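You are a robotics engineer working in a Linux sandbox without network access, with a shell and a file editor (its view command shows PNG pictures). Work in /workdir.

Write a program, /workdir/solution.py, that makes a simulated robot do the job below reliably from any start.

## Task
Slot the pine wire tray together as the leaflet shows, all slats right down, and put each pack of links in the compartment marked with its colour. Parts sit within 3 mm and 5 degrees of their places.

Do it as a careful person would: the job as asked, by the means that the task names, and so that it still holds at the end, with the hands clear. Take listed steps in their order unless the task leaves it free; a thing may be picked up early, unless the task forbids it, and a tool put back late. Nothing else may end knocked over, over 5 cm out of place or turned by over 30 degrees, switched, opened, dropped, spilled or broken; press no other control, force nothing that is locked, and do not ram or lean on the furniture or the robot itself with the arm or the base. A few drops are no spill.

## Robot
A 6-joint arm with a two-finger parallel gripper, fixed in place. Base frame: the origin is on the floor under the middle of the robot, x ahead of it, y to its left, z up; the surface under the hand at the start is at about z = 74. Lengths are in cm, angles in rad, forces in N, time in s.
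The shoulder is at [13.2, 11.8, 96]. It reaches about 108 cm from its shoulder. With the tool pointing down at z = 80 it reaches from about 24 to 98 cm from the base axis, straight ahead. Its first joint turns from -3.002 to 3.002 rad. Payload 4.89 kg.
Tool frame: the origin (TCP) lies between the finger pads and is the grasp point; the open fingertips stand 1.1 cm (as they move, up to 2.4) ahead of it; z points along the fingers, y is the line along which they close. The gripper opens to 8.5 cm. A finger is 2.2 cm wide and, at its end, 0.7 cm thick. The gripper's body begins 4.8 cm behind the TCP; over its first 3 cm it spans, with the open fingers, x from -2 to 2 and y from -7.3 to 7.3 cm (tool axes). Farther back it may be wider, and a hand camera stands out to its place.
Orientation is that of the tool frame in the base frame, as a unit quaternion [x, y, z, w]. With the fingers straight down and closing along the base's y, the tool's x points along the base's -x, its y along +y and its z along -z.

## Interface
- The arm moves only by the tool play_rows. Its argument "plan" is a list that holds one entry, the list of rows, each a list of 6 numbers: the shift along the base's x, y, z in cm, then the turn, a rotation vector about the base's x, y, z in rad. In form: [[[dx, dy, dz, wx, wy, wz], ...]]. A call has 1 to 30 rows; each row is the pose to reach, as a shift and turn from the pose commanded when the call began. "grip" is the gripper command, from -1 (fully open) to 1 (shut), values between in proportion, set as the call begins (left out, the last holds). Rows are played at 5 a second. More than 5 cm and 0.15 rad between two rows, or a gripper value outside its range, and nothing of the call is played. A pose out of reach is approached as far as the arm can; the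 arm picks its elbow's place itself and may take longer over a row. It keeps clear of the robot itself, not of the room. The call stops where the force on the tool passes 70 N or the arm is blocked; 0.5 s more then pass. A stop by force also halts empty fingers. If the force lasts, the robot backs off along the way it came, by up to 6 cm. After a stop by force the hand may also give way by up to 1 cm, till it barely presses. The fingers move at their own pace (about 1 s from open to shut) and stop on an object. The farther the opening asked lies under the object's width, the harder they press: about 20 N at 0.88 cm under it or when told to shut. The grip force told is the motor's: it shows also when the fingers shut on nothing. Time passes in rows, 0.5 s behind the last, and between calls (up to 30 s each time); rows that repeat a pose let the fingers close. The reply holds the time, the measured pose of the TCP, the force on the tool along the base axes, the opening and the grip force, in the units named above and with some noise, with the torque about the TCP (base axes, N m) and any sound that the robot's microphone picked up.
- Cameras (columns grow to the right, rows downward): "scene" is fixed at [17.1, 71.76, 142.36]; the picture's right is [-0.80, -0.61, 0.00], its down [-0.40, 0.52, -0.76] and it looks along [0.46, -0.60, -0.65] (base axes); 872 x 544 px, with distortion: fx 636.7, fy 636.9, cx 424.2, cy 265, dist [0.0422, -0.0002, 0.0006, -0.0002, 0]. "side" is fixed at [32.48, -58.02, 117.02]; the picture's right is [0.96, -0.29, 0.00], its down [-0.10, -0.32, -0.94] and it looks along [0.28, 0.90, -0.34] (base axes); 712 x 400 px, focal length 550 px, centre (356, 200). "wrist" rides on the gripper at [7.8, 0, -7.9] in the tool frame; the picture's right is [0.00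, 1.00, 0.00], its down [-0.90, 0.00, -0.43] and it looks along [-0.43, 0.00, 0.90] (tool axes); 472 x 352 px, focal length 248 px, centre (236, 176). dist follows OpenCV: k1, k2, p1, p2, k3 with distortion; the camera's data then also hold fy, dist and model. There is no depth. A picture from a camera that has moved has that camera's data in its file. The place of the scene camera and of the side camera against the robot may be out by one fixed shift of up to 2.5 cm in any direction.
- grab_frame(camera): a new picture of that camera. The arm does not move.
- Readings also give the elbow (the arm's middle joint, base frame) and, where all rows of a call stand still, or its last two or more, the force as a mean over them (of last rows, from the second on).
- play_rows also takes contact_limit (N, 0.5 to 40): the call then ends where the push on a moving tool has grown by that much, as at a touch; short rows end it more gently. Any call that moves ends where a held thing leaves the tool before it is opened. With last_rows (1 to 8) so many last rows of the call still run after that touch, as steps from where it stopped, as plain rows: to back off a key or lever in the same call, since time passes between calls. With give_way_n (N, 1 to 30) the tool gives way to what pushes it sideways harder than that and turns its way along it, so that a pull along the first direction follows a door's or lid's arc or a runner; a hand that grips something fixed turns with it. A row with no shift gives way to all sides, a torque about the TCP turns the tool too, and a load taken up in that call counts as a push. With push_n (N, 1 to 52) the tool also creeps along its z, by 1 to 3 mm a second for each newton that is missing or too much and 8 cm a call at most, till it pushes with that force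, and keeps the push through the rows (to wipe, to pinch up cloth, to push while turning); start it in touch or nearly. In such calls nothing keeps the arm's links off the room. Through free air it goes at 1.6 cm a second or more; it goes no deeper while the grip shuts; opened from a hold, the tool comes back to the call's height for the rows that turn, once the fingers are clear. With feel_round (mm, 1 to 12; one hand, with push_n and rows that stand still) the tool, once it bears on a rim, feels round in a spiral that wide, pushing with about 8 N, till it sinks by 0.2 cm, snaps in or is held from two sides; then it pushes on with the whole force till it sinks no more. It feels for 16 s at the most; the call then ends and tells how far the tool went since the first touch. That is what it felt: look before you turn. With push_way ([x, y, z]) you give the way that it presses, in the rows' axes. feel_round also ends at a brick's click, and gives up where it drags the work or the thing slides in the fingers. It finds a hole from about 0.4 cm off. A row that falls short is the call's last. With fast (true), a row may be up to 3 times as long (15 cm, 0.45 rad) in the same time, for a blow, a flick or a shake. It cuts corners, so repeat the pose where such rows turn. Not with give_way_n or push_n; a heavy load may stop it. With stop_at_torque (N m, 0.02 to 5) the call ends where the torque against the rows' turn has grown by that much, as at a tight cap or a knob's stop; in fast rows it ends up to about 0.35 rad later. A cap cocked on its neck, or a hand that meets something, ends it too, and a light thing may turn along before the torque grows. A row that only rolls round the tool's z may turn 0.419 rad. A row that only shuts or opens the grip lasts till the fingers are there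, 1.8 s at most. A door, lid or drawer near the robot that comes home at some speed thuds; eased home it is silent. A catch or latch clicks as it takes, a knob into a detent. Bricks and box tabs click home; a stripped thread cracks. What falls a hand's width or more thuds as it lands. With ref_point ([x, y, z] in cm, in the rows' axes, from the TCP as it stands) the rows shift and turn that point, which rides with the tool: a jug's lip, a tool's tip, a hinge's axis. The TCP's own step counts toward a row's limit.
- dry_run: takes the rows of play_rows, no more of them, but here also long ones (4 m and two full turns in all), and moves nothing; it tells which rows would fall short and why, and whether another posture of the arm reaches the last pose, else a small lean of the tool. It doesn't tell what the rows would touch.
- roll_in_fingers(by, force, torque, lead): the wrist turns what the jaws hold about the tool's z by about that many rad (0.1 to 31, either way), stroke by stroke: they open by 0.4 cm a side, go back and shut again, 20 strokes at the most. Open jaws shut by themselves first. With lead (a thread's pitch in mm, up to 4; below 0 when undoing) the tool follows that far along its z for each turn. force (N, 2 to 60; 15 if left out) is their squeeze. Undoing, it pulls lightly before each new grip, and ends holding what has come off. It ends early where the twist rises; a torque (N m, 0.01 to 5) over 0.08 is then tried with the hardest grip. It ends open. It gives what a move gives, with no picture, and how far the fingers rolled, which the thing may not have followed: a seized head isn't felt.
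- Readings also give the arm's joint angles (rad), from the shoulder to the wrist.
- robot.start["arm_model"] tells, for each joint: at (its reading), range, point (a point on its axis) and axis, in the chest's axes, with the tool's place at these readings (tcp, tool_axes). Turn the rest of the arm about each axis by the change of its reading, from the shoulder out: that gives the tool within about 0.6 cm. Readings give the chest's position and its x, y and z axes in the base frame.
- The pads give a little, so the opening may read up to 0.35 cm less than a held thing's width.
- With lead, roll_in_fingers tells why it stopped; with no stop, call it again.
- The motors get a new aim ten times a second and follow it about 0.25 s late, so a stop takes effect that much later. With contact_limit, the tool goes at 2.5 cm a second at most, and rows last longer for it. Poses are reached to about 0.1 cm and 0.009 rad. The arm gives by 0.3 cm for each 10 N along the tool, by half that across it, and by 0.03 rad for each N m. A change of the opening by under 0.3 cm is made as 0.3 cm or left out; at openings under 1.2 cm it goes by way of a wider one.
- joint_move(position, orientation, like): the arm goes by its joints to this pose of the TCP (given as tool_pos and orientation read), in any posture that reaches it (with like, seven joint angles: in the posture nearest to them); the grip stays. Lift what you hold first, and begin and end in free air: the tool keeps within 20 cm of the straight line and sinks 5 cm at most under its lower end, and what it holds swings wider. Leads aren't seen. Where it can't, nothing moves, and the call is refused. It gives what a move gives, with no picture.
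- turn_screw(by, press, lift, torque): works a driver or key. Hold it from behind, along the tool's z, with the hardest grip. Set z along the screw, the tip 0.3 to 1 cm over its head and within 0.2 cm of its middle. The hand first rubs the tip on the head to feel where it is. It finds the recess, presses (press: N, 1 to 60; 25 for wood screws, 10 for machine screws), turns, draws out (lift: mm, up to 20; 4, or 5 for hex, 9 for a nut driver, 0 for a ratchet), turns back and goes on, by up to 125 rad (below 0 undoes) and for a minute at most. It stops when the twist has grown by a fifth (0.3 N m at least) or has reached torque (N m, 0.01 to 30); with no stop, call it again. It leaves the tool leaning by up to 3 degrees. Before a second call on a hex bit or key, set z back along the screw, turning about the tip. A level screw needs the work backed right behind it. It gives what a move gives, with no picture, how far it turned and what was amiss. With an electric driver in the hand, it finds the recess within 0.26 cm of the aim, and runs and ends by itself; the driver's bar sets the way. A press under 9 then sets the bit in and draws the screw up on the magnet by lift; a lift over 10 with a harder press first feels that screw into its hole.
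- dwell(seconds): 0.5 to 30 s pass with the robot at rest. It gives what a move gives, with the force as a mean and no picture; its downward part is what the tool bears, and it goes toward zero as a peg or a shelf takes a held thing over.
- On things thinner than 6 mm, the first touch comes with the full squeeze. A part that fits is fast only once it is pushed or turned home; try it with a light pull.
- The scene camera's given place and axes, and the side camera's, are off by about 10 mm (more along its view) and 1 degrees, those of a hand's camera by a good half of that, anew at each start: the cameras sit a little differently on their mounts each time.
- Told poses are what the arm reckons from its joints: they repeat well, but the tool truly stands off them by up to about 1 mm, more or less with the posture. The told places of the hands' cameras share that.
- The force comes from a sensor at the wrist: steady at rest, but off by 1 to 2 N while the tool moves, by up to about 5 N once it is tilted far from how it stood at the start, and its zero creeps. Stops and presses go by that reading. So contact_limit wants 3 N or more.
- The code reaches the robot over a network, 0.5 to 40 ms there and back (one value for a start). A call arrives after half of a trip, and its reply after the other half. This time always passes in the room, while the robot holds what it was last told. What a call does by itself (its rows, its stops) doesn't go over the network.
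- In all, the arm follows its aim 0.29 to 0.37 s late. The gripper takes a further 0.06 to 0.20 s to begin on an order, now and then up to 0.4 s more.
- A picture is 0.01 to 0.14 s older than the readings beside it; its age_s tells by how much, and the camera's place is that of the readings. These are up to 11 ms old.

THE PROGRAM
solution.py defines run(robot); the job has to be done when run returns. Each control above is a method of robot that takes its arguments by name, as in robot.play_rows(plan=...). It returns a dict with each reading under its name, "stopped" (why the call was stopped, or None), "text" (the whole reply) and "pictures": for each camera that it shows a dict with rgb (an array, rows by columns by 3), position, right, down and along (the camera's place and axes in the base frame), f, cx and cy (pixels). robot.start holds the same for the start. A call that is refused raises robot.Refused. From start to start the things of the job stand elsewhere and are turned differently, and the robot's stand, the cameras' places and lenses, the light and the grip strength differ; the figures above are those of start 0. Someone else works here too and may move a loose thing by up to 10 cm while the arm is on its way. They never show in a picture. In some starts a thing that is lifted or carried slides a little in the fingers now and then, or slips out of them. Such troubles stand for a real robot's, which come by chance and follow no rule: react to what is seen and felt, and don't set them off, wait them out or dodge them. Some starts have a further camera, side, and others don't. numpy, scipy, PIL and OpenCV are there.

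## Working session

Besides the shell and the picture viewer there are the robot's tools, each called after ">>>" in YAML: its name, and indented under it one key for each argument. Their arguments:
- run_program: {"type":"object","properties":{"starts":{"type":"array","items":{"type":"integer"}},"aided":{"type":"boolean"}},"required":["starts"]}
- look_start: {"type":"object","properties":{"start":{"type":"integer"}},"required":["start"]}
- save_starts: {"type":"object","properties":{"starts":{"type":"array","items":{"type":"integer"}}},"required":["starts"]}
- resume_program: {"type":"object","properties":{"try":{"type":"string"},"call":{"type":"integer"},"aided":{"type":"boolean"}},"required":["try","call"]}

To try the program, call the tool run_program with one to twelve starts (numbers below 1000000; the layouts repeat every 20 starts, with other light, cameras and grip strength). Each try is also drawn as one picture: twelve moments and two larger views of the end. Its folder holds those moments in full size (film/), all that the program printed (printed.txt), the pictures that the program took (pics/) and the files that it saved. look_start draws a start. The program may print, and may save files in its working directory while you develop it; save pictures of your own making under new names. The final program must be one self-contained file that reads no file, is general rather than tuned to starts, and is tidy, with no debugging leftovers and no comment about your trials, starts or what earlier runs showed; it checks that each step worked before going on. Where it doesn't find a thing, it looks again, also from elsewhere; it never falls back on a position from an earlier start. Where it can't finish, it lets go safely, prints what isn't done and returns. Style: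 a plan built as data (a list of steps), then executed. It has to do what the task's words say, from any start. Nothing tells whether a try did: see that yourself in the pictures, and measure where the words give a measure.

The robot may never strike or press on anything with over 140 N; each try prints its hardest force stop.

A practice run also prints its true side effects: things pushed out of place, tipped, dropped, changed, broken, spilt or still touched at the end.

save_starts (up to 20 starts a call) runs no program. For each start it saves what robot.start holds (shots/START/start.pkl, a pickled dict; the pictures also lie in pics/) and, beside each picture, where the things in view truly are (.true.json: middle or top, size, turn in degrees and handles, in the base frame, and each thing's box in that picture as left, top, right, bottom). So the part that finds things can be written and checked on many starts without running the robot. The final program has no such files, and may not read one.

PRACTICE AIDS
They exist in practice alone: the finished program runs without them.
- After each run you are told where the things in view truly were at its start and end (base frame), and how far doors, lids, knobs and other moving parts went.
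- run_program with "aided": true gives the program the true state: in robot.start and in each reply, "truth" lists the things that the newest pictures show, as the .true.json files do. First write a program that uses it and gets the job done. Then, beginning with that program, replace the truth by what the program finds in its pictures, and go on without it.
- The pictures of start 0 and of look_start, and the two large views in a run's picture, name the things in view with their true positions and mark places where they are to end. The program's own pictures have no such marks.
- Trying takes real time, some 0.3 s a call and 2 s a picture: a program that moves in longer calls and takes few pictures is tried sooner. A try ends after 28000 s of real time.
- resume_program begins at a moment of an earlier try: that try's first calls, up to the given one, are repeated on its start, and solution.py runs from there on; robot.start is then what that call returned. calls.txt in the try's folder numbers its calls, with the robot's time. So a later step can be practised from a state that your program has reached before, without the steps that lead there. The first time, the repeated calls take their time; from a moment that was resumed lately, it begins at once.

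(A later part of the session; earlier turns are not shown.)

```bash
cd /workdir && ls && wc -l src/*.py && cat src/g_job.py
```

```text
M.pkl
S.pkl
aided2.py
an1.py
an2.py
an3.py
an4.py
base.py
build.sh
cal0.npy
cal0.py
chk.py
dev.py
e_pack_old.py
ed1.py
ed2.py
ed3.py
ed4.py
ed5.py
ed6.py
exp1.py
exp2.py
exp3.py
exp4.py
exp_head.py
final_026.py
lg.sh
lg2.sh
ll.py
mk2.py
mk_setup.py
mkres.py
mont.py
o1.txt
o2.txt
pics
rect.py
runs
shots
show.py
solution.py
src
src_old
src_v2
src_v3
start0
sub.py
t1.py
t10.py
t11.py
t12.py
t13.py
t14.py
t15.py
t16.py
t17.py
t18.py
t2.py
t3.py
t4.py
t5.py
t6.py
t7.py
t8.py
t9.py
v
  139 src/a_geom.py
  165 src/b_arm.py
  182 src/c_view.py
  181 src/d_find.py
  110 src/e_pack.py
  249 src/f_bench.py
  579 src/g_job.py
   63 src/z_devtail.py
 1668 total
# ---------------------------------------------------------------------------------- the work

# hand: its pose on the thing as that lies; held: the thing's pose in the hand once it is shut;
# width: the thing's size between the pads; opening: that of the open fingers; rest: the thing's pose
# over a point of the board when it is put down there; risk: counts as strain.
Grasp = namedtuple('Grasp', 'size hand held width opening rest risk', defaults=[0])
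# A grasp as chosen for a thing: how awkward it is, the hand's pose, and the seat as it is then turned.
Choice = namedtuple('Choice', 'strain grasp hand seat')
LEANS = np.array([0, -5, 5, -10, 10, -15, 15, -20, 20]) * DEG
TWISTS = np.array([0, -10, 10, -20, 20, -30, 30]) * DEG
EASY, TIGHT = 0.15, 0.6                 # the most strain of a good grasp, and of one still worth trying
GRIP_DEPTH = 3.35                       # how far the fingertips reach down a slat's faces
LOOSE = 2.95                            # the opening that lets a pack go in a compartment
INSET = 0.75                            # from the board's edge to the middle of a slat laid out over it


def face_grasp(kind, along, opening, depth=GRIP_DEPTH, lean=0.0, twist=0.0):
    """A grasp of a slat by its faces.  Closing the fingers turns the slat by twist."""
    pinch = pose(along, 0, kind.size[2] / 2 - 0.9)
    hand = pose(z=GRIP_DEPTH - depth, pitch=lean)
    return Grasp(kind.size, pinch @ pose(roll=twist) @ hand, inv(pinch @ hand), SLAT_THICKNESS, opening,
                 pose(z=kind.size[2] / 2), 0.4 * abs(twist))


def edge_grasp(kind, along, gap, depth, roll, twist):
    """A grasp by its long edges of a slat that lies on one of its faces."""
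    width = kind.size[2] * np.cos(twist) + SLAT_THICKNESS * abs(np.sin(twist))
    hand = pose(along, roll=roll + twist) @ pose(z=tip_depth(width) - depth - kind.size[2] / 2 * abs(np.sin(twist)))
    return Grasp(kind.size, hand, inv(hand), width, width + gap, pose(z=SLAT_THICKNESS / 2, roll=-roll),
                 0.2 - 0.4 * depth + 0.4 * abs(twist))


def slotting_grasps(kind):
    """Grasps of a standing slat, the handiest first; leaning the hand adds reach."""
    return [face_grasp(kind, along, 1.8, lean=lean) for lean in LEANS for along in kind.grips]


def stray_grasps(kind):
    """Grasps of a slat that stands, leans or lies, all along it."""
    places = sorted(np.linspace(-1, 1, 9) * (kind.size[0] / 2 - 1.3), key=abs)
    return ([face_grasp(kind, along, opening, depth, twist=twist)
             for twist, depth, opening, along in product(TWISTS, (GRIP_DEPTH, 1.8), (3.0, 2.0), places)]
            + [edge_grasp(kind, along, gap, depth, roll * DEG, twist)
               for twist, depth, gap, along, roll in product(TWISTS[:5], (0.25, 0), (1.4, 0.7), places, (-90, 90))])


def pack_seat(dot):
    return pose(*dot, PACK_HEIGHT / 2, 90 * DEG)


def pack_grasp(hand, width, opening):
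    return Grasp(PACK, hand, inv(hand), width, opening, pose(z=PACK_HEIGHT / 2))


def pack_side_grasps():
    """Grasps of a lying pack, no deeper than the walls of a compartment let the fingers go."""
    return [pack_grasp(pose(along, pitch=lean) @ pose(z=2.05), PACK_WIDTH, opening)
            for lean, along, opening in product(LEANS[:7], (0, -0.8, 0.8), (3.6, 3.1))]


def pack_end_grasps():
    return [pack_grasp(pose(z=tip_depth(PACK_LENGTH) + tips, yaw=90 * DEG), PACK_LENGTH, opening)
            for tips in (-0.6, 0.1, 0.5) for opening in (7.0, 6.4)]


def pack_straddles():
    """Ways to get the fingers astride a pack in a compartment."""
    return [pack_grasp(pose(along, pitch=lean) @ pose(z=2.9), PACK_WIDTH, 2.8)
            for lean, along in product(LEANS[:7], (0, -0.8, 0.8))]


def pack_presses():
    """Ways to set the shut fingertips on top of a pack."""
    return [pack_grasp(pose(along, aside, PACK_HEIGHT / 2 + tip_depth(0), yaw * DEG), 0, 0)
            for aside, along, yaw in product((0, -0.4, 0.4), (0, -0.8, 0.8), (90, 0))]


def upended_grasps():
    """Grasps of a pack that stands on end; it is put down leaning, so that it lies down."""
    return [pack_grasp(pose(z=PACK_LENGTH / 2 + tip_depth(PACK_WIDTH) - depth, yaw=yaw), 2.5, opening)
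            ._replace(size=UPENDED_PACK, rest=pose(z=PACK_LENGTH / 2, pitch=40 * DEG) @ pose(yaw=-yaw))
            for depth in (1.5, 0.6) for opening in (4.4, 3.6) for yaw in np.arange(0, 180, 30) * DEG]


class Handler:
    """Takes things up, carries them and puts them down."""

    def __init__(self, robot):
        self.arm = Arm(robot)
        self.bench = Bench(robot, self.arm)
        self.load = None                # the grasp of what the hand holds
        self.fumbles = []               # poses of the hand at which taking a thing has failed

    def strain(self, hand, opening, solids, wanted):
        """0 for a pose of the hand that is in easy reach and clear by wanted cm; else how bad it is."""
        if not self.arm.can_take(hand):
            return np.inf
        points = carried(hand, hand_points(opening))
        room = np.min([solid.distance(points) for solid in solids], 0)
        overreach = max(self.arm.stretch(raised(hand, 5)) - MOST_STRETCH, 0)
        return max(wanted - room.min(), 0) + 0.1 * (room < -0.1).sum() + 20 * overreach

    def choose_grasp(self, where, grasps, seat=None):
        """The best way to take a thing, and then to put it on a seat in the tray, either way round."""
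        solids = [solid for solid in self.bench.ground() + self.bench.things() if solid.pose is not where]
        tray, choices = self.bench.tray_solids(), []
        for rank, grasp in enumerate(grasps):
            for hand in (where @ grasp.hand, where @ HALF_TURN @ grasp.hand):
                taking = (self.strain(hand, grasp.opening, solids, 0.25) + grasp.risk + 0.05 * rank / len(grasps)
                          + 0.2 * sum(norm(hand - fumble) < 0.7 for fumble in self.fumbles))
                for goal in [None] if seat is None else [seat, seat @ HALF_TURN]:
                    end = hand if goal is None else self.bench.tray @ goal @ inv(grasp.held)
                    putting = 0 if goal is None else self.strain(raised(end, 1), grasp.opening, tray, 0.1)
                    turning = abs(coords(hand)[3]) + abs(coords(end)[3] - coords(hand)[3])
                    choices.append(Choice(taking + putting + 0.0005 * turning, grasp, hand, goal))
        return min(choices, key=lambda choice: choice.strain)

    def approach(self, choice):
        if choice.strain > TIGHT:
            raise Setback('there is no room for the fingers')
        near = choice.hand @ pose(z=4.5)
        self.bench.travel(near, grip=grip_for(choice.grasp.opening))
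        self.arm.move(near, pace=2.0, rest=2)

    def reach_in(self, choice, deeper):
        """Go in over a thing as far as there is room; the grasp as the hand then stands."""
        arm, grasp = self.arm, choice.grasp
        swing = tip_depth(grasp.width) - tip_depth(grasp.opening)
        arm.move(choice.hand @ pose(z=0.7), pace=1.0, contact_limit=6)
        arm.touch(choice.hand @ pose(z=-swing - deeper), 4)
        if swing > 0.15:
            arm.move(arm.aim @ pose(z=swing))
        along, _, back = carried(inv(choice.hand), arm.hand[:3, 3])
        return grasp._replace(held=pose(-along, 0, -back) @ grasp.held)

    def pick(self, choice, deeper=0.0):
        """Close the fingers on a thing and lift it a little."""
        self.fumbles.append(choice.hand)
        self.close_on(self.reach_in(choice, deeper))
        self.fumbles.pop()
        self.arm.move(raised(self.arm.aim, 3), pace=1.0)

    def close_on(self, grasp, slack=0.45):
        self.arm.grip(0)
        if not -slack < self.arm.opening - grasp.width < 0.25:
            self.release(grasp.opening)
            raise Setback('the fingers did not close on it as they should')
        self.load = grasp._replace(opening=min(grasp.opening, grasp.width + 1.2))

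    @property
    def holding(self):
        return self.load is not None and self.arm.opening > self.load.width / 2

    def check_hold(self):
        if not self.holding:
            raise Setback('it slipped out of the fingers')

    def carry_over(self, place):
        """Carry the load gently till it hangs over a place; the hand's pose that would put it there.

        It goes high enough to clear everything even if it slides down to the fingertips.
        """
        held, size = self.load.held, self.load.size
        hand = place @ inv(held)
        depths = np.array([at[2, 3] - carried(at @ held, corners(size))[:, 2] for at in (self.arm.aim, hand)])
        self.bench.travel(hand, max(depths.max(), tip_depth(0) + np.ptp(depths[1]) - 1.2), pace=0.8)
        self.check_hold()
        return hand

    def release(self, opening):
        """Open the fingers and draw them up off what they held."""
        self.arm.grip(opening)
        self.load = None
        self.arm.move(self.arm.aim @ pose(z=4.5), pace=1.5)

    def free_place(self):
        """The nearest patch of the board with room for the load and the hand."""
        grasp, board, things = self.load, self.bench.board, self.bench.things()
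        body = np.concatenate([solid_points(grasp.size, 1), carried(inv(grasp.held), hand_points(grasp.opening)[::7])])
        places = []
        for x, y, yaw in product(spread(-12, 12, 2), spread(-33, 33, 1), np.arange(4) * 90 * DEG):
            place = board @ pose(x, y, yaw=yaw) @ grasp.rest
            hand = place @ inv(grasp.held)
            on_board = box(board, (*BOARD[:2], 20)).distance(carried(place, corners(grasp.size))).max() < -1
            if on_board and self.arm.can_take(hand) and self.arm.stretch(raised(hand, 5)) < MOST_STRETCH:
                room = min(2.5, clearance(carried(place, body), things),
                           clearance(place[:3, 3], things) - grasp.size[1] / 2 - 1.2)
                places.append((room - 0.01 * norm((hand - self.arm.aim)[:2, 3]), place))
        return max(places, key=lambda option: option[0])[1]

    def set_down(self, place=None):
        """Put the load down by touch, on a free patch unless a place is given; the place."""
        place = self.free_place() if place is None else place
        hand = self.carry_over(place)
        self.arm.move(raised(hand, 2.5), pace=1.5, contact_limit=6)
        self.arm.lower(3.5, 6)
        self.release(self.load.opening)
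        return place

    def set_down_here(self):
        self.arm.lower(self.arm.aim[2, 3] - self.bench.board[2, 3], 5, pace=0.5)
        self.release(self.load.opening)

    def recover(self):
        """Get back to an empty hand above everything."""
        for let_go in (self.set_down, self.set_down_here):
            if self.holding:
                with suppress(Setback):
                    let_go()
        self.load = None
        with suppress(Setback):
            self.bench.rise()


class Job(Handler):
    """The steps of the plan.  Each one checks its result and raises Setback if it is not right."""

    def __init__(self, robot):
        super().__init__(robot)
        self.slotting = None            # the hand's pose on the tray for a slat that is on its way in

    def feel_height(self, depth, force):
        """Lower the shut fingers till they push with a force, and lift them again; the tips' height."""
        start = self.arm.aim
        self.arm.lower(depth, force)
        height = carried(self.arm.hand, hand_points(0))[:, 2].min()
        self.arm.move(start)
        return height

    def find_kit(self):
        bench = self.bench
        bench.find_plate()
        over = pose(*bench.tray[:3, 3]) @ pose(-3.8, 0, tip_depth(0) + 3)
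        bench.travel(over, grip=grip_for(0))
        self.arm.move(over, contact_limit=6)
        height = self.feel_height(5, 4)
        if height < bench.tray[2, 3] - 1.8:
            raise Setback('the floor plate was not felt where it was seen')
        bench.tray = at_height(bench.tray, height)
        bench.calibrate_camera()
        bench.survey()

    def scoop_hands(self, kind, edge):
        """The hand's poses that raise a slat which lies with its top edge out over an edge of the board.

        The edge's frame has y pointing outward.  The slat rests on the outer finger and turns about
        its bottom edge; from half way up the hand turns with it and slips down over it.
        """
        height, tilts = kind.size[2], np.linspace(0, 83, 22)
        rolls = np.interp(tilts, (45, 83), (-45, 0)) * DEG
        depths = np.interp(tilts, (0, 20, 60, 83), (0.55, 0.9, 1.3, GRIP_DEPTH))
        return [edge @ pose(0, height * (np.cos(tilt) - 0.5) - INSET, height * np.sin(tilt), roll=roll)
                @ pose(0, -1.1, tip_depth(2.2) - depth) for tilt, roll, depth in zip(tilts * DEG, rolls, depths)]

    def lay_over_edge(self, kind):
        """Lay a slat held by its edges so that its top edge juts out from the board; that edge's frame."""
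        bench, grasp = self.bench, self.load
        edges = ([pose(-BOARD[0] / 2, y, yaw=90 * DEG) for y in spread(-30, 30, 2)]
                 + [pose(x, BOARD[1] / 2) for x in spread(-12, 2, 2)])
        flat = pose(0, -INSET, SLAT_THICKNESS / 2, roll=-90 * DEG)
        flat = flat if grasp.held[2, 1] < 0 else flat @ HALF_TURN
        body, things = solid_points(kind.size, 0.5), bench.things()

        def awkward(edge):
            hands = self.scoop_hands(kind, edge)
            return (max(1 - clearance(carried(edge @ flat, body), things), 0)
                    + self.strain(edge @ flat @ inv(grasp.held), grasp.opening, things, 0.5)
                    + sum(self.strain(hand, 2.2, things, 0.5) for hand in (hands[0], hands[-1]))
                    + 0.1 * abs(self.arm.stretch(hands[0]) - 0.6))

        for edge in sorted((bench.board @ edge for edge in edges), key=awkward):
            outside = edge @ pose(0, 3) @ inv(edge) @ self.scoop_hands(kind, edge)[0]
            if self.arm.can_follow([raised(outside, 11), outside]):
                return edge, self.set_down(edge @ flat)
        raise Setback(f'no edge of the board is in reach to raise the {kind.name} at')

    def scoop(self, kind, edge):
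        """Get a finger under the jutting top edge of a flat slat, tilt it up and leave it standing."""
        arm, hands = self.arm, self.scoop_hands(kind, edge)
        outside = edge @ pose(0, 2, 0.6) @ inv(edge) @ hands[0]
        self.bench.travel(outside, grip=grip_for(2.2))
        arm.move(outside, pace=1.0, contact_limit=6)
        arm.move(raised(outside, -0.6), pace=0.3, contact_limit=6)
        arm.move(hands[0], pace=0.3, contact_limit=6)
        arm.play(hands, contact_limit=12)
        self.close_on(face_grasp(kind, 0, 1.8))
        arm.move(raised(hands[-1], 1), pace=0.5)
        self.set_down_here()

    def shove(self, kind, where):
        """Push a slat that the fingers cannot get round some way along its length."""
        bench, things = self.bench, self.bench.things()
        level, body = pose(*coords(where)[:4]), carried(where, solid_points(kind.size, 0.5))
        ways = []
        for turn, spin in product((0, np.pi), np.arange(4) * 90 * DEG):
            hands = [level @ pose(yaw=turn) @ pose(ahead - kind.size[0] / 2, 0, tip_depth(0) - 0.1, spin)
                     for ahead in (-2, 0.5, 3)]
            shift = (hands[-1] - hands[0])[:3, 3]
            ways.append((sum(self.strain(hand, 0, things, 0.2) for hand in hands)
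                         - min(clearance(body + shift, things), 0)
                         + 0.002 * norm((where - bench.board)[:3, 3] + shift), hands))
        strain, (behind, _, ahead) = min(ways, key=lambda way: way[0])
        if strain > 3 * TIGHT:
            raise Setback(f'there is no room to get at the {kind.name}')
        bench.travel(behind, grip=grip_for(0))
        self.arm.move(raised(behind, self.arm.touch(behind, 4, pace=0.4) + 0.1))
        self.arm.touch(at_height(ahead, self.arm.aim[2, 3]), 5, pace=0.4)
        self.arm.touch(at_height(behind, self.arm.aim[2, 3]), 5, pace=0.5)

    def stand_up(self, slat):
        """Bring a stray slat one step nearer to standing free on the board, and look at the result."""
        bench, kind = self.bench, slat.kind
        where = bench.locate_stray(slat)
        choice = self.choose_grasp(where, stray_grasps(kind))
        if choice.strain > TIGHT:
            self.shove(kind, where)
        else:
            self.approach(choice)
            self.pick(choice, deeper=0.4)
            if choice.grasp.width == SLAT_THICKNESS:
                self.set_down()
            else:
                edge, place = self.lay_over_edge(kind)
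                off = coords(inv(place) @ bench.locate_stray(Slat(kind, place)))
                if abs(off[2]) < 0.5 and abs(off[4:]).max() < 10 * DEG:
                    self.scoop(kind, edge @ pose(0, off[2]))
        bench.survey()

    def take_slat(self, kind, seat):
        """Pick a slat up; its seat as it is now turned.  Strays are stood up when in the way or needed."""
        bench, grasps = self.bench, slotting_grasps(kind)
        for _ in range(6):
            in_the_way = [slat for slat in bench.strays if bench.lies_across_tray(slat)]
            loose = sorted((slat for slat in bench.standing if slat.kind == kind),
                           key=lambda slat: norm((slat.pose - bench.tray)[:2, 3]))
            ready = next((slat for slat in loose if self.choose_grasp(slat.pose, grasps).strain < 2 * EASY), None)
            if ready and not in_the_way:
                choice = self.choose_grasp(bench.locate_standing(ready), grasps, seat)
                self.approach(choice)
                self.pick(choice)
                return choice.seat
            unready = in_the_way + [slat for slat in bench.strays if slat.kind == kind] + bench.strays + loose
            if not unready:
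                break
            self.stand_up(unready[0])
        raise Setback(f'no {kind.name} was found standing free')

    def over_seat(self, seat):
        """Look at the tray under the load; the hand's pose that puts the load on a seat."""
        self.check_hold()
        view = self.bench.snap()
        view.blockers.append(box(self.arm.hand @ self.load.held, self.load.size).grown(0.2))
        self.bench.track_tray([view])
        return self.bench.tray @ seat @ inv(self.load.held)

    def gauge_slat(self, kind, seat):
        """Touch the held slat down beside its slot, which tells how deep it hangs in the fingers."""
        beside = raised(self.over_seat(pose(-1, -1) @ seat), kind.travel)
        self.arm.move(raised(beside, 3), pace=1.5, contact_limit=6)
        slid = self.arm.lower(3.8, 6, pace=0.3) - beside[2, 3]
        self.load = self.load._replace(held=inv(beside) @ raised(beside @ self.load.held, -slid))
        self.arm.move(raised(self.arm.aim, 0.5))
        if slid > kind.most_slide:
            raise Setback(f'the {kind.name} has slid in the fingers')

    def insert_slat(self, kind, seat):
        """Fetch a slat, feel it down into its slot and let go of it."""
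        arm, bench = self.arm, self.bench
        turned_seat = self.take_slat(kind, seat)
        self.carry_over(bench.tray @ pose(-1, -1) @ turned_seat)
        self.gauge_slat(kind, turned_seat)
        home = self.over_seat(turned_seat)
        self.slotting = inv(bench.tray) @ home
        arm.move(raised(home, kind.travel + 0.4), pace=1.0, rest=2)
        height = arm.lower(kind.travel + 0.7, 8, pace=0.3)
        for radius in (0.12, 0.25, 0.38):
            if height > home[2, 3] + 0.25 and self.holding:
                height = arm.stir(radius, 8)
        self.check_hold()
        if height > home[2, 3] + 0.25:
            raise Setback(f'the {kind.name} did not go into its slot')
        self.release(1.6)

    def press_home(self):
        """Press with shut fingers where a slat was slotted in; whether it is there and right down."""
        home, self.slotting = self.bench.tray @ self.slotting, None
        self.bench.travel(home, grip=grip_for(0))
        self.arm.touch(raised(home, 4.5), 4, pace=0.5)
        top = self.bench.tray[2, 3] + WALL_HEIGHT
        return any(-0.5 < self.feel_height(2.5, force) - top < 0.15 for force in (15, 30))

    def slot_slat(self, kind, seat):
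        dropped_in = self.slotting is not None and self.press_home()
        if not dropped_in:
            self.insert_slat(kind, seat)
            if not self.press_home():
                raise Setback(f'the {kind.name} is not right down')
        self.bench.seated.append(Slat(kind, seat))
        if dropped_in:
            self.bench.survey()

    def pack_in_place(self, colour, seat, most_off):
        """Look straight into a compartment: whether its pack lies on its dot."""
        bench = self.bench
        view, = bench.look_at(bench.tray @ seat, 11, [(7, 0)])
        bench.track_tray([view])
        where, agreeing = fit_pack([view], colour, bench.tray @ seat, LYING, bench.tray_solids())
        if agreeing < 0.4:
            return False
        bench.packs[colour] = where
        off = coords(inv(bench.tray @ seat) @ where)
        return norm(off[:2]) < most_off and abs(off[3]) < 4 * DEG

    def lay_down(self):
        """Take a pack that stands on end, if one still does, and lay it on the board."""
        if self.bench.upended:
            choice = self.choose_grasp(self.bench.upended.pop(), upended_grasps())
            self.approach(choice)
            self.pick(choice)
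            self.set_down()
            self.bench.survey()

    def drag_pack(self, where, shift):
        """Press lightly on a pack that the fingers cannot get round and draw it along; where it then is."""
        arm, choice = self.arm, self.choose_grasp(where, pack_presses())
        self.approach(choice)
        self.reach_in(choice, deeper=0.3)
        arm.play(arm.line(shift @ arm.aim, 0.15, 2), push_n=3, push_way=DOWN)
        arm.aim = at_height(arm.aim, arm.hand[2, 3])
        arm.move(raised(arm.aim, 4.5), pace=1.0)
        return shift @ where

    def way_out(self, where):
        """The short shift that gives a pack most room, but not out towards the table's edge."""
        bench, body = self.bench, carried(where, solid_points(PACK, 1))
        things, board = bench.things(), box(bench.board, (*BOARD[:2], 20)).grown(-1.5)
        shifts = [2.5 * np.array([np.cos(a), np.sin(a), 0]) for a in np.arange(0, 360, 30) * DEG]
        inward = [shift for shift in shifts
                  if board.distance(where[:3, 3] + shift) < max(board.distance(where[:3, 3]), 0) + 0.3]
        return pose(*max(inward, key=lambda shift: sum(clearance(body + k * shift, things) for k in (0.3, 0.6, 1))))

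    def grip_in_tray(self, choice, shift):
        """Nudge a pack to the middle of its compartment, where alone the fingers get deep enough, and grip it."""
        arm = self.arm
        self.approach(choice)
        grasp = self.reach_in(choice, deeper=0.8)
        height = arm.hand[2, 3]
        arm.move(raised(shift @ arm.aim, 0.1), pace=0.15, contact_limit=6)
        arm.settle(shift @ choice.hand)
        deeper = height - arm.lower(0.6, 4, pace=0.08)
        self.close_on(grasp._replace(held=raised(grasp.held, deeper)), slack=0.13)

    def slide_home(self, seat):
        """Slide the held pack onto the dot under it, and only then turn it."""
        arm, held = self.arm, self.load.held
        home = at_height(self.bench.tray @ seat @ inv(held), arm.aim[2, 3] + 0.15)
        arm.play(arm.line(pose(*((home - arm.aim) @ held)[:3, 3]) @ arm.aim, 0.3, 1), contact_limit=10)
        arm.play(arm.line(home, 1.0, 2), contact_limit=10)
        arm.settle(home)
        arm.lower(0.25, 4, pace=0.1)

    def put_in(self, seat):
        """Lower the held pack into a compartment till it touches the floor."""
        arm = self.arm
        self.carry_over(self.bench.tray @ seat)
        home = self.over_seat(seat)
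        arm.move(raised(home, WALL_HEIGHT + 0.8), pace=1.0)
        if arm.touch(raised(home, 0.5), 4, pace=0.4) > 0.5:
            raise Setback('the pack did not go into its compartment')
        arm.settle(home)
        arm.lower(0.7, 4, pace=0.15)

    def shift_pack(self, where, seat):
        """Bring a pack that lies in some compartment to its seat, or else off the wall; where it then is."""
        bench = self.bench
        dot = min(map(pack_seat, DOTS), key=lambda dot: norm((bench.tray @ dot - where)[:2, 3]))
        shift = pose(*where[:3, 1] * (inv(where) @ bench.tray @ dot)[1, 3])
        choice = self.choose_grasp(where, pack_straddles(), dot)
        if choice.strain > EASY and norm(shift[:3, 3]) > 0.4:
            return self.drag_pack(where, shift)
        self.grip_in_tray(choice, shift)
        if np.allclose(dot, seat):
            self.slide_home(choice.seat)
        else:
            self.arm.move(raised(self.arm.aim, 3), pace=1.0)
            self.put_in(seat @ inv(dot) @ choice.seat)
        self.release(LOOSE)
        return bench.tray @ seat

    def fetch_pack(self, colour, where, seat):
        """Bring a pack to its seat, or else to a handier place; where it then is."""
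        bench = self.bench
        choice = self.choose_grasp(where, pack_side_grasps(), seat)
        if choice.strain > EASY:
            choice = self.choose_grasp(where, pack_end_grasps() + pack_side_grasps())
        if choice.strain > TIGHT:
            return self.drag_pack(where, self.way_out(where))
        self.approach(choice)
        now, agreeing = fit_pack([bench.snap()], colour, where, LYING, bench.tray_solids())
        if agreeing < 0.15 or norm((now - where)[:3, 3]) > 0.4:
            raise Setback(f'the {colour} pack has moved')
        self.pick(choice)
        lay_flat = where[2, 3] < bench.rest_height(where) + 0.1 and self.arm.opening > PACK_WIDTH - 0.15
        if choice.seat is None or not lay_flat:
            return self.set_down()
        self.put_in(choice.seat)
        self.release(LOOSE)
        return bench.tray @ seat

    def stock_pack(self, seat):
        bench, colour = self.bench, self.bench.colour_at(seat)
        for _ in range(len(bench.upended)):
            self.lay_down()
        for _ in range(5):
            where = bench.locate_pack(colour)
            where = self.shift_pack(where, seat) if bench.in_tray(where) else self.fetch_pack(colour, where, seat)
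            bench.packs[colour] = where
            if np.allclose(where, bench.tray @ seat) and self.pack_in_place(colour, seat, 0.2):
                return
        raise Setback(f'the {colour} pack does not lie on its dot')

    def check_pack(self, seat):
        if not self.pack_in_place(self.bench.colour_at(seat), seat, 0.26):
            self.stock_pack(seat)

    def stand_clear(self):
        x, y, z = self.bench.tray[:3, 3]
        self.bench.travel(pose(x - 15, y, z + 24), grip=grip_for(FULLY_OPEN))


# ---------------------------------------------------------------------------------- the plan

# A step is essential if the later ones make no sense without it.
Step = namedtuple('Step', 'what action arguments essential')
ATTEMPTS = 8


def build_plan():
    """The leaflet's order: long slats, end slats, inner slats and packs; then a last look at each pack."""
    long_seats = {name: pose(x, 0, WALL_HEIGHT - LONG.size[2] / 2, 90 * DEG)
                  for name, x in (('far', 7.6), ('middle', 0.0), ('near', -7.6))}
    short_seats = {f'{side} {name}': pose(0, sign * y, WALL_HEIGHT - SHORT.size[2] / 2)
                   for name, y in (('end', 11.4), ('inner', 3.8)) for side, sign in (('left', 1), ('right', -1))}
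    pack_seats = {f'{row} {column}': pack_seat((x, y))
                  for row, x in (('far', 3.8), ('near', -3.8))
                  for column, y in (('left', 7.6), ('middle', 0.0), ('right', -7.6))}
    return [Step('find the kit', Job.find_kit, (), True),
            *(Step(f'slot in the {name} {kind.name}', Job.slot_slat, (kind, seat), True)
              for kind, seats in ((LONG, long_seats), (SHORT, short_seats)) for name, seat in seats.items()),
            *(Step(f'put its pack in the {name} compartment', action, (seat,), False)
              for action in (Job.stock_pack, Job.check_pack) for name, seat in pack_seats.items()),
            Step('stand clear', Job.stand_clear, (), False)]


def carry_out(job, step):
    """Try a step till it works, looking the bench over after each setback; whether it did."""
    for attempt in range(ATTEMPTS):
        try:
            if attempt and job.bench.holders:
                job.bench.survey()
            step.action(job, *step.arguments)
            return True
        except Setback as setback:
            print(f'{step.what}: {setback}')
            job.recover()
    return False


def run(robot):
    job, plan = Job(robot), build_plan()
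    done = {step.what: False for step in plan}
    for step in plan:
        done[step.what] = carry_out(job, step)
        if step.essential and not done[step.what]:
            break
    if all(done.values()):
        print('The tray is slotted together and stocked.')
    else:
        print('Not done:', '; '.join(what for what in done if not done[what]))
```

```bash
cd /workdir && cat src/a_geom.py src/b_arm.py; cat src/z_devtail.py; cat build.sh
```

```text
"""Slot the pine wire tray together and stock it with the six packs of links.

Lengths are in cm, angles in rad and forces in N.  A pose is a 4 x 4 matrix in the base frame.
A slat or pack has its origin in its middle, x along its length and z up.  The tray has its
origin in the middle of the floor plate's top and y along the grooves.  The hand has its origin
at the TCP, y along the closing line and z from the fingertips towards the wrist.
"""
from collections import namedtuple
from contextlib import suppress
from functools import cache, cached_property
from itertools import islice, product

import cv2
import numpy as np
from numpy.linalg import inv, norm
from scipy.ndimage import gaussian_filter, gaussian_filter1d, map_coordinates
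from scipy.optimize import least_squares
from scipy.spatial.transform import Rotation
from scipy.stats.qmc import Halton

DEG = np.pi / 180

# ---------------------------------------------------------------------------------- the kit

TABLE_HEIGHT = 74.0                     # as told; a first guess for the measured height
BOARD = (33.0, 70.0, 1.0)
PLATE = (18.4, 26.6, 1.4)
DOTS = list(product((-3.8, 3.8), (-7.6, 0.0, 7.6)))
DOT_RADIUS = 2.4
WALL_HEIGHT = 5.0                       # top of a seated slat over the plate
SLAT_THICKNESS = 0.6
NOTCH_MOUTH = 1.04
HOLDER = (1.8, 2.3, 1.6)
PACK = PACK_LENGTH, PACK_WIDTH, PACK_HEIGHT = 5.8, 2.6, 2.25    # a hexagonal bundle on a flat
UPENDED_PACK = (PACK_WIDTH, PACK_WIDTH, PACK_LENGTH)
LINK_ROWS = 0.33                        # spacing of the rows of links in a pack

# notches, holders and grips are places along a slat; notch_side is 1 for notches in its top edge
# and -1 for its bottom edge; travel is how far it slots in.  One that has slid in the fingers by
# more than most_slide is taken anew: held off its middle, a slat tips as it slides.
SlatKind = namedtuple('SlatKind', 'name count size notches notch_side holders grips travel most_slide')
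LONG = SlatKind('long slat', count=3, size=(25.4, SLAT_THICKNESS, 5.8), notches=(-11.4, -3.8, 3.8, 11.4),
                notch_side=1, holders=(-8, 8), grips=(0, -1.5), travel=0.8, most_slide=1.2)
SHORT = SlatKind('short slat', count=4, size=(17.8, SLAT_THICKNESS, 5.0), notches=(-7.6, 0, 7.6),
                 notch_side=-1, holders=(-3.8, 3.8), grips=(-1.9, -3.8), travel=5.0, most_slide=0.35)


# --------------------------------------------------------------------------------- geometry

def pose(x=0.0, y=0.0, z=0.0, yaw=0.0, pitch=0.0, roll=0.0):
    matrix = np.eye(4)
    matrix[:3, :3] = Rotation.from_euler('ZYX', (yaw, pitch, roll)).as_matrix()
    matrix[:3, 3] = x, y, z
    return matrix


def coords(matrix):
    """The inverse of pose(): x, y, z, yaw, pitch and roll."""
    return np.r_[matrix[:3, 3], Rotation.from_matrix(matrix[:3, :3]).as_euler('ZYX')]


def raised(matrix, by):
    return pose(z=by) @ matrix


def at_height(matrix, z):
    return raised(matrix, z - matrix[2, 3])


def carried(matrix, points):
    return np.asarray(points) @ matrix[:3, :3].T + matrix[:3, 3]


def unit(vectors):
    return vectors / (norm(vectors, axis=-1, keepdims=True) + 1e-12)


def spread(low, high, gap):
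    return np.linspace(low, high, int(np.ceil((high - low) / gap)) + 1)


HALF_TURN = pose(yaw=np.pi)


class Solid(namedtuple('Solid', 'pose normals halves')):
    """A convex body: all that lies between some pairs of parallel faces."""

    def distance(self, points):
        """How far the points lie outside (a lower bound); negative inside."""
        return (abs(carried(inv(self.pose), points) @ self.normals.T) - self.halves).max(-1)

    @property
    def top(self):
        """The height of a box's highest corner."""
        return self.pose[2, 3] + abs(self.pose[2, :3]) @ self.halves

    def lies_under(self, where):
        return self.distance(at_height(where, self.pose[2, 3])[:3, 3]) < 0

    def grown(self, margin):
        return self._replace(halves=self.halves + margin)

    def hides(self, eye, points):
        """Whether the body stands between the eye and each point."""
        back = inv(self.pose)
        start = carried(back, eye) @ self.normals.T
        run = carried(back, points) @ self.normals.T - start + 1e-9
        ends = np.array([(-self.halves - start) / run, (self.halves - start) / run])
        enter, leave = ends.min(0).max(-1), ends.max(0).min(-1)
        return (enter < leave) & (leave > 0) & ((1 - enter) * norm(points - eye, axis=-1) > 0.4)


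def box(middle, size):
    return Solid(middle, np.eye(3), np.array(size) / 2)


def pack_solid(middle):
    normals = [(1, 0, 0)] + [(0, np.sin(a), np.cos(a)) for a in (-60 * DEG, 0, 60 * DEG)]
    return Solid(middle, np.array(normals), np.array([PACK_LENGTH] + 3 * [PACK_HEIGHT]) / 2)


def corners(size):
    return np.array(list(product((-0.5, 0.5), repeat=3))) * size


def box_points(low, high, gap):
    """Points all over the faces of a box."""
    points = np.array(list(product(*(spread(a, b, gap) for a, b in zip(low, high)))))
    return points[(np.isclose(points, low) | np.isclose(points, high)).any(1)]


def solid_points(size, gap):
    return box_points(-np.array(size) / 2, np.array(size) / 2, gap)


def clearance(points, solids):
    return min(solid.distance(points).min() for solid in solids)


# ------------------------------------------------------------------------- the hand and arm

FULLY_OPEN = 8.5
DOWN = [0, 0, -1]
MOST_YAW = 135 * DEG                    # keeps the last joint inside its range
MOST_TILT = 50 * DEG
LEAST_STRETCH, MOST_STRETCH = 0.2, 0.985    # of the arm's full length
PLAY = np.repeat((0.08, 0.007), 3)      # how far the joints' play lets the hand stand off its aim
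TOOL_IN_HAND = Rotation.from_quat([0, 1, 0, 0])


class Setback(Exception):
    """A part of a step did not work; the step may be tried again."""


def grip_for(opening):
    return 1 - 2 * float(opening) / FULLY_OPEN


def tip_depth(opening):
    """How far the fingertips stand ahead of the TCP; they swing forward as they close."""
    return np.sqrt(5.75 ** 2 - (opening / 2 - 0.57) ** 2) - 3.3


@cache
def hand_points(opening):
    """Points over the fingertips, fingers, knuckles, palm and camera."""
    pad, tip = opening / 2, -tip_depth(opening)
    half = np.concatenate([box_points((-1.1, pad, tip), (1.1, pad + 0.75, tip + 0.6), 0.4),
                           box_points((-1.1, pad, tip + 0.6), (1.1, pad + 1.4, tip + 4.05), 0.5),
                           box_points((-1.35, pad, tip + 4.05), (1.35, pad + 3.2, 4.8), 0.55),
                           box_points((-2, 0, 4.8), (2, 7.3, 7.8), 1),
                           box_points((-10.5, 0, 7), (-6, 2.2, 10), 1)])
    return np.concatenate([half, half * (1, -1, 1)])


def hand_blockers(hand, opening):
    """Boxes that cover the fingers and the palm in the pictures of the hand's camera."""
    tip = -tip_depth(opening)
    fingers = [box(hand @ pose(0, side * (opening / 2 + 0.95), tip + 2), (2.8, 1.7, 4.6)) for side in (-1, 1)]
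    return fingers + [box(hand @ pose(z=tip + 7), (4.2, 16, 6))]


def hand_pose(reading):
    hand = pose(*reading['tool_pos'])
    hand[:3, :3] = (Rotation.from_quat(reading['orientation']) * TOOL_IN_HAND.inv()).as_matrix()
    return hand


class Arm:
    """Moves the hand to poses in the base frame, and knows how far it reaches."""

    def __init__(self, robot):
        self.robot = robot
        self.reading = robot.start
        self.aim = self.hand
        model = robot.start['arm_model']
        joints, axis = np.array(model['point']), np.array(model['axis'][1])
        self.foot = joints[0] + robot.start['chest position']
        self.length = sum(norm(np.cross(joints[b] - joints[a], axis)) for a, b in ((1, 3), (3, 4)))
        self.sideways = (joints[5] - joints[0]) @ axis
        self.wrist_length = abs((joints[6] - joints[5]) @ model['axis'][5])
        self.tool_length = abs((model['tcp'] - joints[5]) @ model['axis'][6])

    @property
    def hand(self):
        return hand_pose(self.reading)

    @property
    def opening(self):
        return self.reading['grip_width']

    def stretch(self, hand):
        """The share of the arm's full length that a pose of the hand takes."""
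        wrist = hand[:3, 3] + self.tool_length * hand[:3, 2] - self.foot
        heading = np.arctan2(wrist[1], wrist[0]) - np.arcsin(min(self.sideways / norm(wrist[:2]), 1))
        axis = np.array([-np.sin(heading), np.cos(heading), 0])
        return norm(wrist - self.sideways * axis - self.wrist_length * unit(np.cross(axis, hand[:3, 2]))) / self.length

    def can_take(self, hand):
        """Whether a pose keeps the wrist in its range and away from the robot itself."""
        return abs(coords(hand)[3]) < MOST_YAW and hand[2, 2] > np.cos(MOST_TILT) and self.stretch(hand) > LEAST_STRETCH

    def within_reach(self, hand):
        """The pose, drawn in towards the robot as far as the arm needs."""
        while self.stretch(hand) > MOST_STRETCH:
            hand = pose(*(0.1 * unit(self.foot[:2] - hand[:2, 3]))) @ hand
        return hand

    def rows(self, path):
        shifts = [(step - self.aim)[:3, 3] for step in path]
        turns = Rotation.from_matrix([(step @ inv(self.aim))[:3, :3] for step in path]).as_rotvec()
        return [np.c_[shifts, turns].tolist()]

    def can_follow(self, path):
        """Ask the robot whether it would get to each of some poses."""
        half_way = pose(*(coords(self.aim) + coords(path[0])) / 2)
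        with suppress(self.robot.Refused):
            return 'would fall short' not in self.robot.dry_run(plan=self.rows([half_way, *path]))['text']
        return False

    def play(self, path, **options):
        """Go through some poses, one a row.  Tells why it stopped short, if it did."""
        for first in range(0, len(path), 22):
            part = path[first:first + 22]
            try:
                self.reading = self.robot.play_rows(plan=self.rows(part), **options)
            except self.robot.Refused as refusal:
                raise Setback(f'a move was refused: {refusal}') from refusal
            if self.reading['stopped']:
                self.aim = self.hand
                return self.reading['stopped']
            self.aim = part[-1]
        return None

    def line(self, target, pace, rest):
        """The poses straight to a target at pace cm a row, and some rows of rest there."""
        start, way = coords(self.aim), coords(target) - coords(self.aim)
        count = int(max(norm(way[:3]) / pace, abs(way[3:]).sum() / min(0.045 * pace, 0.13))) + 1
        return [pose(*(start + way * k / count)) for k in range(1, count + 1)] + rest * [target]

    def move(self, target, pace=3.0, rest=1, **options):
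        """Move where nothing should be in the way."""
        stopped = self.play(self.line(target, pace, rest), **options)
        if stopped:
            raise Setback(f'a move was cut short ({stopped})')
        off = coords(self.hand) - coords(self.aim)
        if norm(off[:3]) > 3:
            self.aim = self.hand
            raise Setback('a move fell short')
        self.aim = pose(*(coords(self.hand) - np.clip(off, -PLAY, PLAY)))

    def settle(self, target):
        """Take up the joints' play till the hand stands right over a target."""
        for _ in range(2):
            off = (target - self.hand)[:2, 3]
            if norm(off) > 0.07:
                self.play(3 * [pose(*np.clip(0.8 * off, -0.2, 0.2)) @ self.aim])

    def touch(self, target, force, pace=0.25):
        """Go towards a target, at most till the hand pushes with a force; how far short it ends."""
        back = unit((self.aim - target)[:3, 3])
        stopped = self.play(self.line(target, pace, 2), contact_limit=force)
        short = (self.hand - target)[:3, 3] @ back
        if stopped:
            self.aim = pose(*(short * back)) @ target
        return short

    def lower(self, by, force, pace=0.25):
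        """Go straight down by touch; the height that the hand gets to."""
        self.touch(raised(self.aim, -by), force, pace)
        return self.hand[2, 3]

    def stir(self, radius, force):
        """Circle round while pushing down with a force; the height that the hand gets to."""
        radii = np.interp(range(1, 22), (0, 3, 17, 20), (0, radius, radius, 0))
        path = [pose(r * np.cos(k * 30 * DEG), r * np.sin(k * 30 * DEG)) @ self.aim for k, r in enumerate(radii)]
        self.play(path, push_n=force, push_way=DOWN)
        self.aim = at_height(self.aim, self.hand[2, 3])
        return self.hand[2, 3]

    def grip(self, opening):
        self.play(5 * [self.aim], grip=grip_for(opening))




# ======================= development logging only
import pickle as _pk, time as _time, traceback as _tb, sys as _sys
_LOG=[]; _S={'tag':'','last':None,'truth':None,'job':None}
def _p(*a):
    with open('out.txt','a') as f: print(*a,file=f)
def _f(x):
    if isinstance(x,np.ndarray) and x.shape==(4,4):
        c=coords(x); c[3:]/=DEG; return '<'+' '.join(f'{v:.2f}' for v in c[:3])+'|'+' '.join(f'{v:.1f}' for v in c[3:])+'>'
    if isinstance(x,SlatKind): return x.name
    if isinstance(x,(float,np.floating)): return f'{x:.2f}'
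    if isinstance(x,(tuple,list)): return '('+' '.join(map(_f,x))+')' if len(x)<9 else '(..)'
    if isinstance(x,dict): return '{'+' '.join(f'{k}:{_f(v)}' for k,v in x.items())+'}'
    if isinstance(x,(str,int,bool,np.bool_)) or x is None: return str(x)
    return '_'
class _Robot:
    def __init__(s,r): s.r=r; s.start=r.start; s.Refused=r.Refused; _S['last']=r.start; s.n=0
    def __getattr__(s,k): return getattr(s.r,k)
    def play_rows(s,**k):
        o=s.r.play_rows(**k); _S['last']=o; s.n+=1
        _p(f"      #{s.n} t={o['t']} {_f(hand_pose(o))} F{o['contact_force']} M{o['moment']} w{o['grip_width']}",{a[:4]:round(b,2) for a,b in k.items() if a not in ('plan','push_way')},('STOP '+o['stopped'][16:45] if o['stopped'] else ''),*[l for l in o['text'].split('\n') if 'sound' in l or 'hear' in l])
        return o
    def grab_frame(s,camera):
        o=s.r.grab_frame(camera=camera); s.n+=1
        _LOG.append(dict(o,tool=_S['last'],tag=_S['tag'],n=s.n)); _S['truth']=o.get('truth')
        t=''
        if o.get('truth'):
            H=hand_pose(_S['last']); c=[t for t in o['truth'] if 'slat' in t['name'] or 'pack' in t['name']]
            if c:
                c=min(c,key=lambda t:norm(t['centre']-H[:3,3])); t=f"TRUTH {c['name']} {c['centre']} yaw {c['yaw']} tilt {c['tilt']} inhand {carried(inv(H),c['centre']).round(2)}"
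        _p(f'      #{s.n} pic {len(_LOG)-1} {camera}',t)
        return {k:v for k,v in o.items() if k!='truth'}
def _wrap(fn,name,tag=False,args=True):
    def g(*a,**k):
        if tag: _S['tag']=name; _p('>>',name,*[_f(x) for x in a[1:]])
        try: r=fn(*a,**k)
        except Setback as e:
            if tag: _p('!!',name,e)
            raise
        if (r is not None or not tag) and not (name=='fit_edges' and _S['tag']=='survey' and r[1]<.7) and not (name=='fit_pack' and _S['tag'] in ('survey','find_stray')): _p('   =',name,*([_f(x) for x in a if isinstance(x,str)]),_f(r))
        if name=='survey': _p('   standing',[_f(s[1]) for s in a[0].standing],'\n   strays',[_f(s) for s in a[0].strays],'\n   packs',_f(a[0].packs))
        return r
    return g
for _n in ('spot_plate','calibrate','find_board','fit_edges','fit_pack','white_balance','read_dots'): globals()[_n]=_wrap(globals()[_n],_n)
for _c,_skip in ((Handler,('strain','check_hold','recover')),(Job,('pack_seat','scoop_hands')),(Bench,('missing','floor_height','strike_off','lies_across_tray','colour_at','tray_edges','woodwork','in_tray','rest_height','note_pack','measure_pack','ground','tray_solids','things','rise','travel','snap','look','look_round','note_slats','note_packs','look_at','wide_views','overview','track_tray'))):
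    for _n,_v in list(vars(_c).items()):
        if callable(_v) and _n[0]!='_' and _n not in _skip: setattr(_c,_n,_wrap(_v,_n,True))
_run=run
import builtins as _bi
_MSG=[]
def print(*a,**k):
    if 'file' in k: return _bi.print(*a,**k)
    s=' '.join(map(str,a)); _p('PRINT',s)
    s=s.replace('put its pack in the ','').replace(' compartment','').replace('slot in the ','').replace('a move was cut short (stopped in ','(')
    s=s if s.startswith(('Not done','Trace')) or 'Error' in s else s[:75]
    if s not in _MSG: _MSG.append(s); _bi.print(s)
def run(robot):
    t=_time.time()
    try: _run(_Robot(robot))
    except Exception: print(_tb.format_exc()[-1500:])
    finally:
        _pk.dump(_LOG,open('log.pkl','wb')); print('sim t',_S['last']['t'],'pics',len(_LOG),'real',round(_time.time()-t))
#!/bin/bash
cd /workdir
if [ "$1" = final ]; then cat src/[a-y]_*.py > solution.py; else cat src/[a-z]_*.py > solution.py; fi
python -c "import solution" && wc -l solution.py
```

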